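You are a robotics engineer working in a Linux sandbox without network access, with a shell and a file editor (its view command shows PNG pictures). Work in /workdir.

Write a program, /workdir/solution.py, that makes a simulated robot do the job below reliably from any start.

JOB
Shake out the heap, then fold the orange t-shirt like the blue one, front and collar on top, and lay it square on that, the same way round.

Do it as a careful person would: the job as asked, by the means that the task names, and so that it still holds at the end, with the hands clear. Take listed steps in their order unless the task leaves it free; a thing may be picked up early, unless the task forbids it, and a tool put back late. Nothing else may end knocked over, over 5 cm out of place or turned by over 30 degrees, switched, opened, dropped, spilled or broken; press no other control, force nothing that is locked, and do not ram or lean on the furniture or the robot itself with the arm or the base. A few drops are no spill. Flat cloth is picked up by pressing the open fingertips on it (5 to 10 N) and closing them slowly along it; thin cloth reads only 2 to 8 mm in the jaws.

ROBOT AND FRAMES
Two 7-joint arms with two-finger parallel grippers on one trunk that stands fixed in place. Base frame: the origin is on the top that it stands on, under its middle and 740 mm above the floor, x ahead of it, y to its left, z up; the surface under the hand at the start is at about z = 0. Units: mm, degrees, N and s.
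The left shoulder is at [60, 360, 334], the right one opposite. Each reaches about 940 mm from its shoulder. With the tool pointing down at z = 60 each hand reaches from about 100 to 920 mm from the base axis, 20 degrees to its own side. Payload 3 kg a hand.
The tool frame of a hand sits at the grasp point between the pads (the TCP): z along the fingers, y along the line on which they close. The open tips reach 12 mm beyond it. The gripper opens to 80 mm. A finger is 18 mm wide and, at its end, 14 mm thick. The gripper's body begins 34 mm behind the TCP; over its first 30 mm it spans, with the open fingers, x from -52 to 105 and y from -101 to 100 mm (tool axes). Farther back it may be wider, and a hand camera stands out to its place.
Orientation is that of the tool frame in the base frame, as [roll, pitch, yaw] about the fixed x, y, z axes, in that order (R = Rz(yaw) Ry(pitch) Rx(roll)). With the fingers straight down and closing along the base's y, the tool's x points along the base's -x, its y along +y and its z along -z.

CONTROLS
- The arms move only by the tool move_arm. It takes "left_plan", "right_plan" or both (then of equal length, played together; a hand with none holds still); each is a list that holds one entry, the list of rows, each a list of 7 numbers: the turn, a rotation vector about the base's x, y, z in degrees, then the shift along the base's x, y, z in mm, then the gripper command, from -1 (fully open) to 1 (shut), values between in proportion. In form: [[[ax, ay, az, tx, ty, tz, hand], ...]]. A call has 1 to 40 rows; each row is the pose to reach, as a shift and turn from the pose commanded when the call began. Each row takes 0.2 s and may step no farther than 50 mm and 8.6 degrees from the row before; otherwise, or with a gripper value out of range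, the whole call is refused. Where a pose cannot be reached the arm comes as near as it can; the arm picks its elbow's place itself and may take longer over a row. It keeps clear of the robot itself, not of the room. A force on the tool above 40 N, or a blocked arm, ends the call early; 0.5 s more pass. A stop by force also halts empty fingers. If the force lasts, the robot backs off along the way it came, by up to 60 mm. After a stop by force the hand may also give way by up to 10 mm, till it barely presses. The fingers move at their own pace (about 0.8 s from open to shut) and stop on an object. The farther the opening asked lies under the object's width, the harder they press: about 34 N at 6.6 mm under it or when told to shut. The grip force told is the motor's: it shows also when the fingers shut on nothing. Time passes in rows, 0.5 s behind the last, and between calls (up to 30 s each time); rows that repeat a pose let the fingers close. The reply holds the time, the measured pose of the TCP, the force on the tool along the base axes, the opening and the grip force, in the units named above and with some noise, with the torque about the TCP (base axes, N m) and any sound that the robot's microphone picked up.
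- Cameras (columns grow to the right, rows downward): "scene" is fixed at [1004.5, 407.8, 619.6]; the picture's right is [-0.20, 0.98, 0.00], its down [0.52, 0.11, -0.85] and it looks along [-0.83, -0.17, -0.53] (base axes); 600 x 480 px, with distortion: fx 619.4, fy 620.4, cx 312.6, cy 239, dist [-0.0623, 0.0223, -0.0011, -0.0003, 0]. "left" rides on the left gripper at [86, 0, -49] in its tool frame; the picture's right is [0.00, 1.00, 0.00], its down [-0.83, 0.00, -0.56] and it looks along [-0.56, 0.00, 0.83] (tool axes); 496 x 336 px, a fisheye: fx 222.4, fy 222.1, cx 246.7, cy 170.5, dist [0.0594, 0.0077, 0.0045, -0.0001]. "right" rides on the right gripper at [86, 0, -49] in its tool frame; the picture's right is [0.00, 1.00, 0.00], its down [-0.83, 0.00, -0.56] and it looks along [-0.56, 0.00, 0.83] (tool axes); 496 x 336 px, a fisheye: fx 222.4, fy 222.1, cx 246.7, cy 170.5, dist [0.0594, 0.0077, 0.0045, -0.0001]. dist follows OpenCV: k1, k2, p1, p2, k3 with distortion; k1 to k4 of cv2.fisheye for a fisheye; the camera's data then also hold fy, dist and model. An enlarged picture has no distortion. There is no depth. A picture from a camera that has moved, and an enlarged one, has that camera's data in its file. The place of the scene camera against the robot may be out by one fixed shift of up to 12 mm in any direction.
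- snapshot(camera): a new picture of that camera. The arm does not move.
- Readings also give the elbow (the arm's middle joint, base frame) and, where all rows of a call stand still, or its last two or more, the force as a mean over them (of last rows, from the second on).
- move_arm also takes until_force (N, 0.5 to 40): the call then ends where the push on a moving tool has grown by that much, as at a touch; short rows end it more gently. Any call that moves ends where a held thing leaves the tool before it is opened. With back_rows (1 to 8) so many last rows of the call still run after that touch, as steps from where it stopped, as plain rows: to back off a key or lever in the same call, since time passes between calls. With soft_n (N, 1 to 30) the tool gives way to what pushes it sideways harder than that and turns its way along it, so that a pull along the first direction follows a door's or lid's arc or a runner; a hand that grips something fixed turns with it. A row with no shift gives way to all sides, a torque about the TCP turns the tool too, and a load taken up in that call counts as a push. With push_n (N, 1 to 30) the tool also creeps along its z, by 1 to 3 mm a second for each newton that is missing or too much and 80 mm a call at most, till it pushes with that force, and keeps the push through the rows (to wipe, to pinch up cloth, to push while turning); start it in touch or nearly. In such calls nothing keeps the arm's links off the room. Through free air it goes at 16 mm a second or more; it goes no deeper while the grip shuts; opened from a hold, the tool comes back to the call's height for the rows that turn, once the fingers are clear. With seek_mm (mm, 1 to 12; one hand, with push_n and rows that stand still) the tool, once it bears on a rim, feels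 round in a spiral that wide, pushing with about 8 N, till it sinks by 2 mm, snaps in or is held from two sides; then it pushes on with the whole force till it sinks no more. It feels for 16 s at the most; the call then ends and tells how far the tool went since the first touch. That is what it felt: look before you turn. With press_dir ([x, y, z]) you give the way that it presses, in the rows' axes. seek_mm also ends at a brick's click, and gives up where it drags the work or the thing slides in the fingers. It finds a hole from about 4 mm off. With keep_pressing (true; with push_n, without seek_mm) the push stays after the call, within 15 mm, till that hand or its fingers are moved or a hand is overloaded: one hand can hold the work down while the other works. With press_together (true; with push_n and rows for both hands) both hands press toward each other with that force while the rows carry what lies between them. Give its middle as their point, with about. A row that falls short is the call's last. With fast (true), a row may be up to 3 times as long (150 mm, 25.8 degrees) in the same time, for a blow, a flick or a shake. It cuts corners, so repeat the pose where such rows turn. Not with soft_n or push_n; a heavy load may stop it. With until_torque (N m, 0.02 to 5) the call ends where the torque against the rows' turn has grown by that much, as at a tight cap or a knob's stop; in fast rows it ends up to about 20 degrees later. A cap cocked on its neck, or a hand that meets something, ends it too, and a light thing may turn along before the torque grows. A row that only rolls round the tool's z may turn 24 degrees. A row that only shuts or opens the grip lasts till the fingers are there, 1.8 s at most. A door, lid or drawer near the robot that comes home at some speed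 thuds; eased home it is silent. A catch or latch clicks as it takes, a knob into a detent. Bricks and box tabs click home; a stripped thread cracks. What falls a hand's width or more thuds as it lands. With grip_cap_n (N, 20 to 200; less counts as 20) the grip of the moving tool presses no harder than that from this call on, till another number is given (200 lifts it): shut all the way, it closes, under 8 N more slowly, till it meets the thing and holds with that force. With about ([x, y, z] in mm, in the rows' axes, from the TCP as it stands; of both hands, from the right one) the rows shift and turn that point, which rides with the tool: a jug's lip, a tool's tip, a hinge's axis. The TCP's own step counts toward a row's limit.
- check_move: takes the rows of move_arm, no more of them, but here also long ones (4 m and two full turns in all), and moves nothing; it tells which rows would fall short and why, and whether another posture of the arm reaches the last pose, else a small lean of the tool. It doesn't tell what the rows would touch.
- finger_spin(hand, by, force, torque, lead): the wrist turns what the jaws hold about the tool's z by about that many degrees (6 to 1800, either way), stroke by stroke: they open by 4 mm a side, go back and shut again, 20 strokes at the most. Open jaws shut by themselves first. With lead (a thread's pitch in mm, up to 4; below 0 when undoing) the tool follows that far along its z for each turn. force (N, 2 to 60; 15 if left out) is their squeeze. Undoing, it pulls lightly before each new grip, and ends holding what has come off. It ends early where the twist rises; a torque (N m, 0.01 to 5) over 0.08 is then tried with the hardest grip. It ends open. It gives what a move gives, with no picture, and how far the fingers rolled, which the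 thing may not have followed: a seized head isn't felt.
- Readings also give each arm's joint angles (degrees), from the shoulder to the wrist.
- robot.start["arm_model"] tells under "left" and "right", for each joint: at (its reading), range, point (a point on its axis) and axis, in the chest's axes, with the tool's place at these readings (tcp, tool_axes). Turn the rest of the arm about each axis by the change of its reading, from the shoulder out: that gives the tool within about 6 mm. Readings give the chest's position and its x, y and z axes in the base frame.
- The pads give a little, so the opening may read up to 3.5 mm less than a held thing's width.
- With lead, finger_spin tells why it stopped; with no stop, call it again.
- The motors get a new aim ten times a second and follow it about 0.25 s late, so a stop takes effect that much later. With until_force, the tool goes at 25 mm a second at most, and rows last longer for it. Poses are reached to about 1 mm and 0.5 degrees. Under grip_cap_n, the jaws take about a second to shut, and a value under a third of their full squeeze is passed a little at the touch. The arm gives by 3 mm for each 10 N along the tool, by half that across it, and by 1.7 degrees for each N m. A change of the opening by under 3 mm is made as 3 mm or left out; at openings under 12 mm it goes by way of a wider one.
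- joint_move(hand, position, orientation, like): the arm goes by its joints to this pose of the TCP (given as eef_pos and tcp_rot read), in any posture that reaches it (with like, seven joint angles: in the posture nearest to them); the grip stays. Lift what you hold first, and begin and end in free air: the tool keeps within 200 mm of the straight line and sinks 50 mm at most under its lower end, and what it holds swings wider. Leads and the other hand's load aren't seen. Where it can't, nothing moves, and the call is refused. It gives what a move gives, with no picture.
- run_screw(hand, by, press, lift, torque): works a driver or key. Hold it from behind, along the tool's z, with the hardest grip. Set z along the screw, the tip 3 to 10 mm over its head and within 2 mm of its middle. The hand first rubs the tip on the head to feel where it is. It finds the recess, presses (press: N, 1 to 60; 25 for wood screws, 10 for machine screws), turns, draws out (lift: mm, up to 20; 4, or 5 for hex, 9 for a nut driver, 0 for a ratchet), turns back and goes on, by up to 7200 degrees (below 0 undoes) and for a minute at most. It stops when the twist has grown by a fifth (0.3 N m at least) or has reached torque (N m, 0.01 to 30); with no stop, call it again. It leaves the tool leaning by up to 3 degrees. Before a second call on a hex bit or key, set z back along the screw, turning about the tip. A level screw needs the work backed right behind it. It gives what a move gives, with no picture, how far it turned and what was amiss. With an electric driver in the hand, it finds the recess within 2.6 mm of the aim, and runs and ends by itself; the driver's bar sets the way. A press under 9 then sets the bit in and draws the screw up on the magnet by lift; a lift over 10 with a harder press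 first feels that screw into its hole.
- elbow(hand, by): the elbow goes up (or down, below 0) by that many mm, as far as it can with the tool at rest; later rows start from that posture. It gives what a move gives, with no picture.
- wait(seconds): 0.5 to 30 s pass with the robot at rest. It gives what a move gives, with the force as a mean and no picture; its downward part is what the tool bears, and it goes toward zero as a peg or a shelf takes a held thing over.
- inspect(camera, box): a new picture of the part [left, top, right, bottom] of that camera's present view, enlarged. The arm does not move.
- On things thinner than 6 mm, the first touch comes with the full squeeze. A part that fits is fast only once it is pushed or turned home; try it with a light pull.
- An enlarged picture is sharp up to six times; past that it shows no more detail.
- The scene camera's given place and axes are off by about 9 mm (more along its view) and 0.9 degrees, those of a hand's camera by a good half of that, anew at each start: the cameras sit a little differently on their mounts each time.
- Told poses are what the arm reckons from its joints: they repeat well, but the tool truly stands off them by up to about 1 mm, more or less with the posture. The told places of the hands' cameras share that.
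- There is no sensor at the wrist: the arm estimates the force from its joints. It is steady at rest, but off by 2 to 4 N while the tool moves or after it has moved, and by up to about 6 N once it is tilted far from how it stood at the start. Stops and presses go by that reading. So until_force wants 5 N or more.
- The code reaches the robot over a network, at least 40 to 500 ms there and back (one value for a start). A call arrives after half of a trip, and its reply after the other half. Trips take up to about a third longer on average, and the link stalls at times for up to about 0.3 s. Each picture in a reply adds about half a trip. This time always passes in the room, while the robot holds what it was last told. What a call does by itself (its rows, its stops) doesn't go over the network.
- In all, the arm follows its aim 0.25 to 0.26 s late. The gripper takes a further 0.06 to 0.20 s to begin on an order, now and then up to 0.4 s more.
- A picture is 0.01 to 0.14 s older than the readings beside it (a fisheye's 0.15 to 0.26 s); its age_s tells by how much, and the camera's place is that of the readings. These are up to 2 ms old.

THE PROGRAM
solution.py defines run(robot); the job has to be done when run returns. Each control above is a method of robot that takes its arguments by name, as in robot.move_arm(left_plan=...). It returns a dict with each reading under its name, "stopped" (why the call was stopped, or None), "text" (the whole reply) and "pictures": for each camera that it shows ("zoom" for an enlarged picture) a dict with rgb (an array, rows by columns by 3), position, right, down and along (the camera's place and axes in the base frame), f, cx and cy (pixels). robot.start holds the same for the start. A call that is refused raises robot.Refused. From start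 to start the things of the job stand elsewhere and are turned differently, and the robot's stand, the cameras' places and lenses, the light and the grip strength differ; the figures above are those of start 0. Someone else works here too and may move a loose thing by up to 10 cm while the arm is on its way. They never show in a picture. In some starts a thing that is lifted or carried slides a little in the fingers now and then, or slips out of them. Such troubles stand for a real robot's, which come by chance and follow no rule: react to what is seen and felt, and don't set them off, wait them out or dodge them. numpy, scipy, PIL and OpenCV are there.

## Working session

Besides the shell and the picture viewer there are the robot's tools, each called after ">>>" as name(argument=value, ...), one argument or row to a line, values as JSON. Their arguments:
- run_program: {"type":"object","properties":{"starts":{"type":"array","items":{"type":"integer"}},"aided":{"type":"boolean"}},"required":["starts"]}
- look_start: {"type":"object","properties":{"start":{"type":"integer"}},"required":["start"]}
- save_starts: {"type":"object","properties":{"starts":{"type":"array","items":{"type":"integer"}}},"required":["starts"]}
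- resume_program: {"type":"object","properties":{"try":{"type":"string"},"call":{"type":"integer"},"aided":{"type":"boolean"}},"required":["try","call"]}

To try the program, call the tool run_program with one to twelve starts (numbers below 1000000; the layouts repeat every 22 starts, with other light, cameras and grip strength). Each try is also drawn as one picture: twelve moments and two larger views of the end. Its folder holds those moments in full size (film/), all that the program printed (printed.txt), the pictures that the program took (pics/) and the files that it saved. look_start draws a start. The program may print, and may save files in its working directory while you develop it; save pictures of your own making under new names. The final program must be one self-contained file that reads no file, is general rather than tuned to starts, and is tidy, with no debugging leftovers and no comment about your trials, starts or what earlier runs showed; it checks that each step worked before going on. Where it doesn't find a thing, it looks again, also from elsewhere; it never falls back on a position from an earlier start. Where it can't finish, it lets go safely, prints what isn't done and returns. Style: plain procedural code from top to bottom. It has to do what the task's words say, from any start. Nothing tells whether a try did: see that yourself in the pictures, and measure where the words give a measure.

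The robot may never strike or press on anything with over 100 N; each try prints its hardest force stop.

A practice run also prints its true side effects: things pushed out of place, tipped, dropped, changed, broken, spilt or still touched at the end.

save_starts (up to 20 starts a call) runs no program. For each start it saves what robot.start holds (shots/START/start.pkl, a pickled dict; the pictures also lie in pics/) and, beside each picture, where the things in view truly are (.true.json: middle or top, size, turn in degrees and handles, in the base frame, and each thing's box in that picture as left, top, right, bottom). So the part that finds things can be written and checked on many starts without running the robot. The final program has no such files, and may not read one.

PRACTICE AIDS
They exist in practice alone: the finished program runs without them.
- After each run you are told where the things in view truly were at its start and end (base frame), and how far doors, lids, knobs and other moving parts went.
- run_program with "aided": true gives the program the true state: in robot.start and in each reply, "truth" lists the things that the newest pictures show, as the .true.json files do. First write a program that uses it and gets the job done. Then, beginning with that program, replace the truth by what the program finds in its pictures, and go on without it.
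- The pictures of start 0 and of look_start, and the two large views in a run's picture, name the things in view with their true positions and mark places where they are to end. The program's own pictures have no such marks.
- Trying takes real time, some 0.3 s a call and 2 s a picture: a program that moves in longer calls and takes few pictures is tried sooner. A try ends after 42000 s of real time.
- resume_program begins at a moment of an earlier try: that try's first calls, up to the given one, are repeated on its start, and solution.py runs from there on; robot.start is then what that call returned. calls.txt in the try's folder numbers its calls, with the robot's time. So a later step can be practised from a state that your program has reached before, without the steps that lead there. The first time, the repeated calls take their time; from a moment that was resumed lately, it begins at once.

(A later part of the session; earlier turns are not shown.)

View /tmp/m.png

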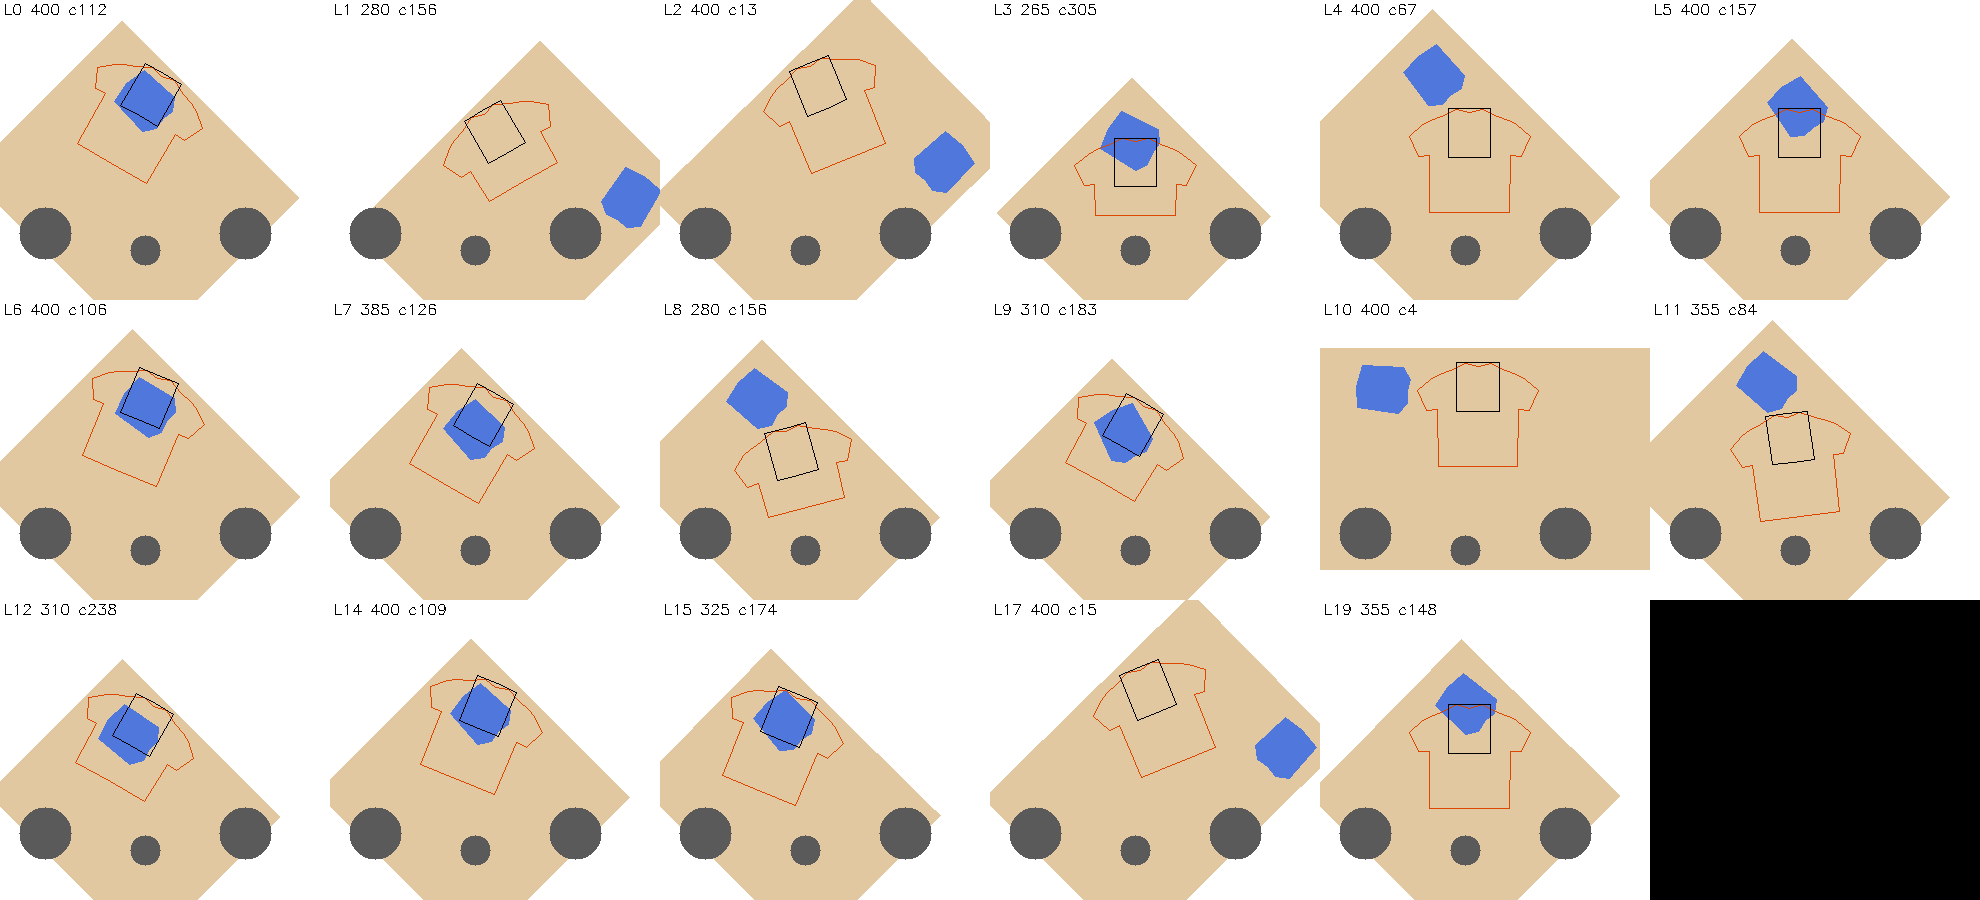

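```bash
cd /workdir && ls && wc -l dev/parts/*
```

```text
__pycache__
all.py
brief.sh
build.sh
bystep.py
cm.py
dev
fold.py
fold2.py
fold3.py
hang.py
held.py
last.sh
lib0.py
mockall.sh
pics
pilemove.py
res.py
runs
sheet.py
sheet2.py
shots
show.sh
show2.sh
solution.py
start0
v1.py
xs.py
xv.py
  124 dev/parts/1_head.py
  186 dev/parts/2_arms.py
  361 dev/parts/3_sight.py
  170 dev/parts/4_cloth.py
  232 dev/parts/5_spread.py
  281 dev/parts/6_fold.py
 1354 total
```

```bash
cd /workdir && cat dev/parts/1_head.py dev/parts/2_*.py
```

```text
"""Shakes out the orange t-shirt, folds it like the blue one and lays it square on that.

The shirt is passed from tip to tip till it hangs by its sleeves, then laid face down by its hem. Its
sleeves are folded across the back, it is lifted by the shoulders, so that its sides close behind it, and laid
onto the pile in an S, front and collar on top. Every step is chosen from a new picture, so a step that failed
is simply done again.

Places on the table are complex numbers, x + iy in mm. A frame is a pair (origin, direction).
A pose of a hand is [x, y, z, yaw, lean x, lean y, opening]: at yaw 0 the fingers close along y with
the camera on the robot's side, and the wrist leans by so many degrees toward x and y.
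"""
import cv2
import numpy as np
from scipy.optimize import least_squares
from scipy.spatial import ConvexHull
from scipy.spatial.transform import Rotation

HANDS = ("left", "right")
OTHER = {"left": "right", "right": "left"}
SIDE = {"left": 1, "right": -1}
SHOULDER = {"left": 60 + 360j, "right": 60 - 360j}
SHOULDER_Z, UPPER_ARM, FOREARM = 334, 327, 393
CAMERA = np.array([86.0, 0, -49])
PARK = {h: np.array([460, 570 * SIDE[h], 340, -50 * SIDE[h], 0, 0, 80.0]) for h in HANDS}
# Balls (x, y, z, radius) that enclose a hand, in its tool frame, and the trunk, in the base frame.
HAND_BALLS = np.array([[0, y, -68, 36] for y in (-70, -35, 0, 35, 70)]
                      + [[0, 0, z, r] for z, r in ((-120, 50), (-165, 52), (-207, 58), (-245, 52))]
                      + [[86, 0, -52, 27], [0, 30, -15, 20], [0, -30, -15, 20]], float)
TRUNK_BALLS = np.array([[0, 0, z, 55 if z < 160 else 25] for z in range(30, 800, 55)], float)
# The lowest points of a shut hand, and the way in which they move as it opens.
UNDERSIDE = np.array([[0, -14, 12], [0, 14, 12], [100, 0, -34]] + [[x, y, -36] for x in (-25, 25) for y in (-90, -45, 45, 90)])
JAWS = np.sign(UNDERSIDE) * [0, 1, 0] * (UNDERSIDE[:, 2:] > 0)
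# At this height of the tool its fingertips press on thin cloth but just miss the bare table.
PINCH_Z = 13.4

# Half outlines: the real part runs toward the collar, the imaginary part to the side.
TOP = [-13, -1 + 46j, -27 + 100j, -42 + 140j, -58 + 170j]
SLEEVE = [-100 + 218j, -170 + 185j, -168 + 146j]
HEM = [0, 143j, -70 + 143j]
FOLDED = [87, 94 + 43j, 64 + 84j, -84 + 77j, -95]
COLLAR = np.array([70 - 50j, 55 - 39j, 44 - 25j, 38, 44 + 25j, 55 + 39j, 70 + 50j])
# How far from the shirt's middle its sides are folded and its fold is held, and how far below its top that fold lies.
FOLD_LINE, GRIP_ASIDE, HALF = 76, 62, 175
CHEST = np.arange(-50, -151, -10)
# How far the shirt hangs down from one tip, from two tips and from its hem.
TIP_DROP, TIPS_DROP, HEM_DROP = 420, 305, 362
# How far apart the hands hold two tips at most and the hem, and how far they like to draw back with the hem.
TIPS_SPAN, HEM_SPAN, HEM_ROOM = 355, 256, 400
# What it costs, in mm of that way, to lay the chest on the pile, and how much farther it then comes to lie.
PILE_COST, PILE_SLIDE = 70, 22
GRIP_ANGLES = 90 + np.arange(-120, 121, 15)
ROUNDS = 60

CELL = 2.5
GRID = np.arange(-100, 950, CELL)[:, None] + 1j * np.arange(-850, 850, CELL)

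now = {}
scene = {}


# ---------------------------------------------------------------- plane geometry

def unit(v):
    return v / (np.abs(v) + 1e-9)


def heading(degrees):
    return np.exp(1j * np.radians(degrees))


def pair_angle(v):
    """Direction of v in degrees, counted so that 90 (from the right hand to the left) is the middle."""
    return (np.angle(v, deg=True) + 90) % 360 - 90


def over(x):
    return np.maximum(x, 0)


def place(frame, local):
    return frame[0] + frame[1] * local


def local(frame, p):
    return (p - frame[0]) / frame[1]


def in_space(p, z):
    return np.stack(np.broadcast_arrays(np.real(p), np.imag(p), z), -1)


def flat(xy):
    return xy[..., 0] + 1j * xy[..., 1]


def length(v):
    return np.linalg.norm(v, axis=-1, keepdims=True) + 1e-9


def mirrored(half):
    """The whole outline, from the end of one half round to the end of the other."""
    half = np.array(half, complex)
    return np.r_[half[half.imag > 0][::-1].conj(), half]


def convex_sides(corners):
    sides = ConvexHull(np.c_[corners.real, corners.imag]).equations
    return flat(sides), -sides[:, 2]


def outside(sides, p):
    """How far p lies outside a convex shape (below 0: inside)."""
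    return ((np.asarray(p)[..., None] * sides[0].conj()).real - sides[1]).max(-1)


def off_pile(p):
    return outside(convex_sides(place(scene["pile"], mirrored(FOLDED))), p)


def height(p, slope=45):
    """Height of what cloth at p lies on; beside the pile it slopes down to the table."""
    return scene["pile_top"] * np.clip(1 - off_pile(p) / slope, 0, 1)


# ---------------------------------------------------------------- the arms

def pose(p, z, yaw, lean=0, opening=0):
    return np.stack(np.broadcast_arrays(np.real(p), np.imag(p), z, yaw, np.real(lean), np.imag(lean), opening), -1) * 1.0


def lean_of(poses):
    return flat(poses[..., 4:])


def leaning(lean):
    return Rotation.from_rotvec(in_space(1j * lean, 0).reshape(-1, 3), degrees=True)


def tool_axes(poses):
    """The tool's x, y and z as rows."""
    yaw = heading(poses[..., 3])
    upright = np.stack([in_space(-yaw, 0), in_space(1j * yaw, 0), in_space(0 * yaw, -1)], -2)
    return upright @ leaning(lean_of(poses)).inv().as_matrix().reshape(upright.shape)


def turn_of(poses):
    return Rotation.from_matrix(tool_axes(poses).swapaxes(-1, -2))


def across(v, axis):
    v = v - (v * axis).sum(-1, keepdims=True) * axis
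    return v / length(v)


def wrist(h, poses):
    """The wrist's middle and the flange, as seen from the shoulder."""
    slant = heading(abs(lean_of(poses)))
    up = in_space(unit(lean_of(poses)) * slant.imag, slant.real)
    flange = poses[..., :3] + 210 * up - in_space(SHOULDER[h], SHOULDER_Z)
    return flange - 88 * across(flange, up), flange


def elbow(middle):
    """Where the elbow stands over an arm whose wrist has this middle."""
    reach = length(middle)
    along = (UPPER_ARM**2 + reach**2 - FOREARM**2) / (2 * reach)
    return middle / reach * along + across(np.eye(3)[2], middle / reach) * np.sqrt(over(UPPER_ARM**2 - along**2))


def leaned(h, poses):
    """The poses, leaning just enough to keep the wrist in easy reach and off the trunk, and the elbow off a wall behind.

    Near the table the jaws stay level.
    """
    tried = np.repeat(poses[..., None, :], 28, -2)
    radial, yaw, free = flat(tried) - SHOULDER[h], heading(tried[..., 3]), 1.5 * over(tried[..., 2] - 20)
    near = np.hypot(abs(radial), tried[..., 2] + 210 - SHOULDER_Z) < 620
    lean = lean_of(tried) + np.arange(0, 56, 2) * np.where(near, unit(unit(radial) + 2), -unit(radial))
    lean = np.clip((lean / yaw).real, -12 - free, 24 + free) + 1j * np.clip((lean / yaw).imag, -free, free)
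    tried[..., 4], tried[..., 5] = (lean * yaw).real, (lean * yaw).imag
    middle, flange = wrist(h, tried)
    strain = over(228 - length(middle)[..., 0]) + over(length(middle)[..., 0] - 690) + over(265 - abs(flat(flange)))
    strain += over(-(flat(elbow(middle)) / unit(flat(middle))).real - 85) + over(190 - abs(flat(middle) + SHOULDER[h]))
    return np.take_along_axis(tried, strain.round().argmin(-1)[..., None, None], -2)[..., 0, :]


def arm_balls(h, poses):
    w = wrist(h, poses)[0]
    bend = elbow(w)
    links = [bend + (w - bend) * k for k in np.linspace(0, 1, 6)] + [bend * k for k in (0, 0.35, 0.7)]
    links += [0 * w - [0, 0, down] for down in (90, 180, 270)] + [w + in_space(-60j * SIDE[h] * unit(flat(w)), 0)]
    centres = np.concatenate([poses[..., None, :3] + HAND_BALLS[:, :3] @ tool_axes(poses),
                              np.stack(links, -2) + in_space(SHOULDER[h], SHOULDER_Z)], -2)
    return centres, np.r_[HAND_BALLS[:, 3], 84, 84, 80, 76, 70, 66, [70] * 3, 80, 80, 90, 78]


def clearance(a, b):
    apart = np.linalg.norm(a[0][..., :, None, :] - b[0][..., None, :, :], axis=-1)
    return (apart - a[1][:, None] - b[1]).min((-1, -2))


def shut_hands():
    return [h for h in HANDS if now[h][6] == 0]


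def room(poses, others=None):
    """The least margin, in mm, of these poses to the arms' limits, the trunk, the pile and each other.

    Unless others tells where it is, a hand without poses is taken to hold still if shut, else to park.
    """
    others = others or {**PARK, **{h: now[h] for h in shut_hands()}}
    poses = {h: leaned(h, p) for h, p in poses.items()}
    balls = {h: arm_balls(h, poses.get(h, others[h])) for h in HANDS}
    margins = [clearance(balls["left"], balls["right"])]
    for h, p in poses.items():
        middle, flange = wrist(h, p)
        reach = length(middle)[..., 0]
        twist = SIDE[h] * (np.angle(flat(flange), deg=True) - p[..., 3]) - 45
        margins += [2 * (reach - 214), 2 * (706 - reach), 3 * (155 - abs(twist)), abs(flat(middle) + SHOULDER[h]) - 170,
                    clearance((balls[h][0], np.minimum(balls[h][1], 62)), (TRUNK_BALLS[:, :3], TRUNK_BALLS[:, 3])) - 8]
        if "pile" in scene:
            low = p[..., None, :3] + (UNDERSIDE + JAWS * p[..., None, 6:] / 2) @ tool_axes(p)
            margins.append(8 * (low[..., 2] - height(flat(low), 18) + 2).min(-1))
    return np.min(np.broadcast_arrays(*margins), 0)


def take_bearings(hands):
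    """Takes the measured poses as those from which the next rows are counted."""
    for h in hands:
        side, _, fingers = Rotation.from_euler("xyz", now["reply"][h + "_tcp_rot"], degrees=True).as_matrix().T
        lean = -unit(flat(fingers)) * np.degrees(np.arctan2(abs(flat(fingers)), -fingers[2]))
        middle = -90 * SIDE[h]
        yaw = middle + np.angle(-flat(leaning(-lean).apply(side)[0]) / heading(middle), deg=True)
        opening = min(now["reply"][h + "_opening"], 80)
        now[h] = np.r_[now["reply"][h + "_eef_pos"], yaw, lean.real, lean.imag, opening * (opening > 20)]


def rows_through(ways, speed):
    """Rows from the present poses through the waypoints, in steps of at most speed mm."""
    stops = {h: np.vstack([now[h], leaned(h, np.array(way, ndmin=2))]) for h, way in ways.items()}
    legs = np.array([np.diff(s, axis=0) for s in stops.values()])
    need = np.maximum(length(legs[..., :3]) / speed, length(legs[..., 3:6]) / (speed / 6))
    counts = np.ceil(need.max(0)[:, 0]).astype(int)
    rows = {}
    for h, s in stops.items():
        rows[h] = np.vstack([np.linspace(a, b, n + 1)[1:] for a, b, n in zip(s, s[1:], counts)])
        rows[h][:, 6] = np.repeat(s[1:, 6], counts)
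    return rows


def go(ways, speed=45, may_stop=False, anyway=False, **options):
    """Moves the hands through their waypoints; raises RuntimeError where that does not come off."""
    rows = rows_through(rows_through(ways, speed), speed * 1.08)
    if not anyway and room(rows, now).min() < min(-8, room({h: now[h] for h in rows}, now) - 2):
        raise RuntimeError("no room for the move")
    for first in range(0, len(next(iter(rows.values()))), 40):
        plans = {}
        for h in rows:
            part = rows[h][first:first + 40]
            turns = (turn_of(part) * turn_of(now[h]).inv()).as_rotvec(degrees=True)
            plans[h + "_plan"] = [np.c_[turns, part[:, :3] - now[h][:3], 1 - part[:, 6] / 40].tolist()]
        now["reply"] = reply = now["robot"].move_arm(**plans, **options, fast=speed > 45)
        now.update({h: rows[h][:first + 40][-1] for h in rows})
        if reply["stopped"] or any(length(now[h][:3] - reply[h + "_eef_pos"]) > 12 for h in rows):
            take_bearings(rows)
            if not may_stop:
                raise RuntimeError(reply["stopped"] or "a hand fell short")


def arc(h, start, goal):
    """Waypoints that lead round the arm's own shoulder, well above the table."""
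    way = np.linspace(start, goal, 4 + int(length((goal - start)[:4])[0] / 60))
    ends = flat(way[[0, -1]]) - SHOULDER[h]
    p = SHOULDER[h] + np.linspace(*abs(ends), len(way)) * np.exp(1j * np.linspace(*np.angle(ends), len(way)))
    return np.vstack([pose(p, np.maximum(way[:, 2], 150), way[:, 3], lean_of(way), goal[6])[1:-1], goal])


def swing(h, goal):
    """Takes an empty hand to this pose by its joints, with the elbow straight above the arm."""
    w, flange = wrist(h, goal)
    reach, bearing = length(w)[0], np.angle(flat(flange), deg=True)
    raised = np.degrees(np.arcsin(w[2] / reach) + np.arccos((UPPER_ARM**2 + reach**2 - FOREARM**2) / (2 * UPPER_ARM * reach)))
    bend = 206.7 - np.degrees(np.arccos((UPPER_ARM**2 + FOREARM**2 - reach**2) / (2 * UPPER_ARM * FOREARM)))
    joints = np.array([-SIDE[h] * bearing, 75.4 - raised, 0, bend, 0, 104.6 + raised - bend, SIDE[h] * (goal[3] - bearing)])
    try:
        now["reply"] = now["robot"].joint_move(hand=h, position=goal[:3].tolist(), like=joints.tolist(),
                                               orientation=turn_of(goal).as_euler("xyz", degrees=True).tolist())
    except now["robot"].Refused:
        return go({h: arc(h, now[h], goal)}, 100)
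    take_bearings([h])
    if length(now[h][:3] - goal[:3]) > 12:
        raise RuntimeError(now["reply"]["stopped"] or "a hand fell short")


def travel(goals):
    """Takes the empty hands to these poses, in an order that keeps them apart. An empty hand with none parks."""
    def merit(order):
        places, least = dict(now), 25
        for h, goal in order:
            least = min(least, room({h: arc(h, places[h], goal)}, places).min())
            places[h] = goal
        return least - 3 * len(order)

    moves = [(h, leaned(h, goals.get(h, PARK[h]))) for h in HANDS if h not in shut_hands()]
    moves = sorted(((h, goal) for h, goal in moves if length((goal - now[h])[:6]) > 8), key=lambda m: m[0] in goals)
    orders = [moves, moves[::-1]]
    orders += [[(h, PARK[h]) for h, _ in order[-count:]] + order for order in orders for count in (1, 2)]
    for h, goal in max(orders, key=merit):
        swing(h, goal)
```

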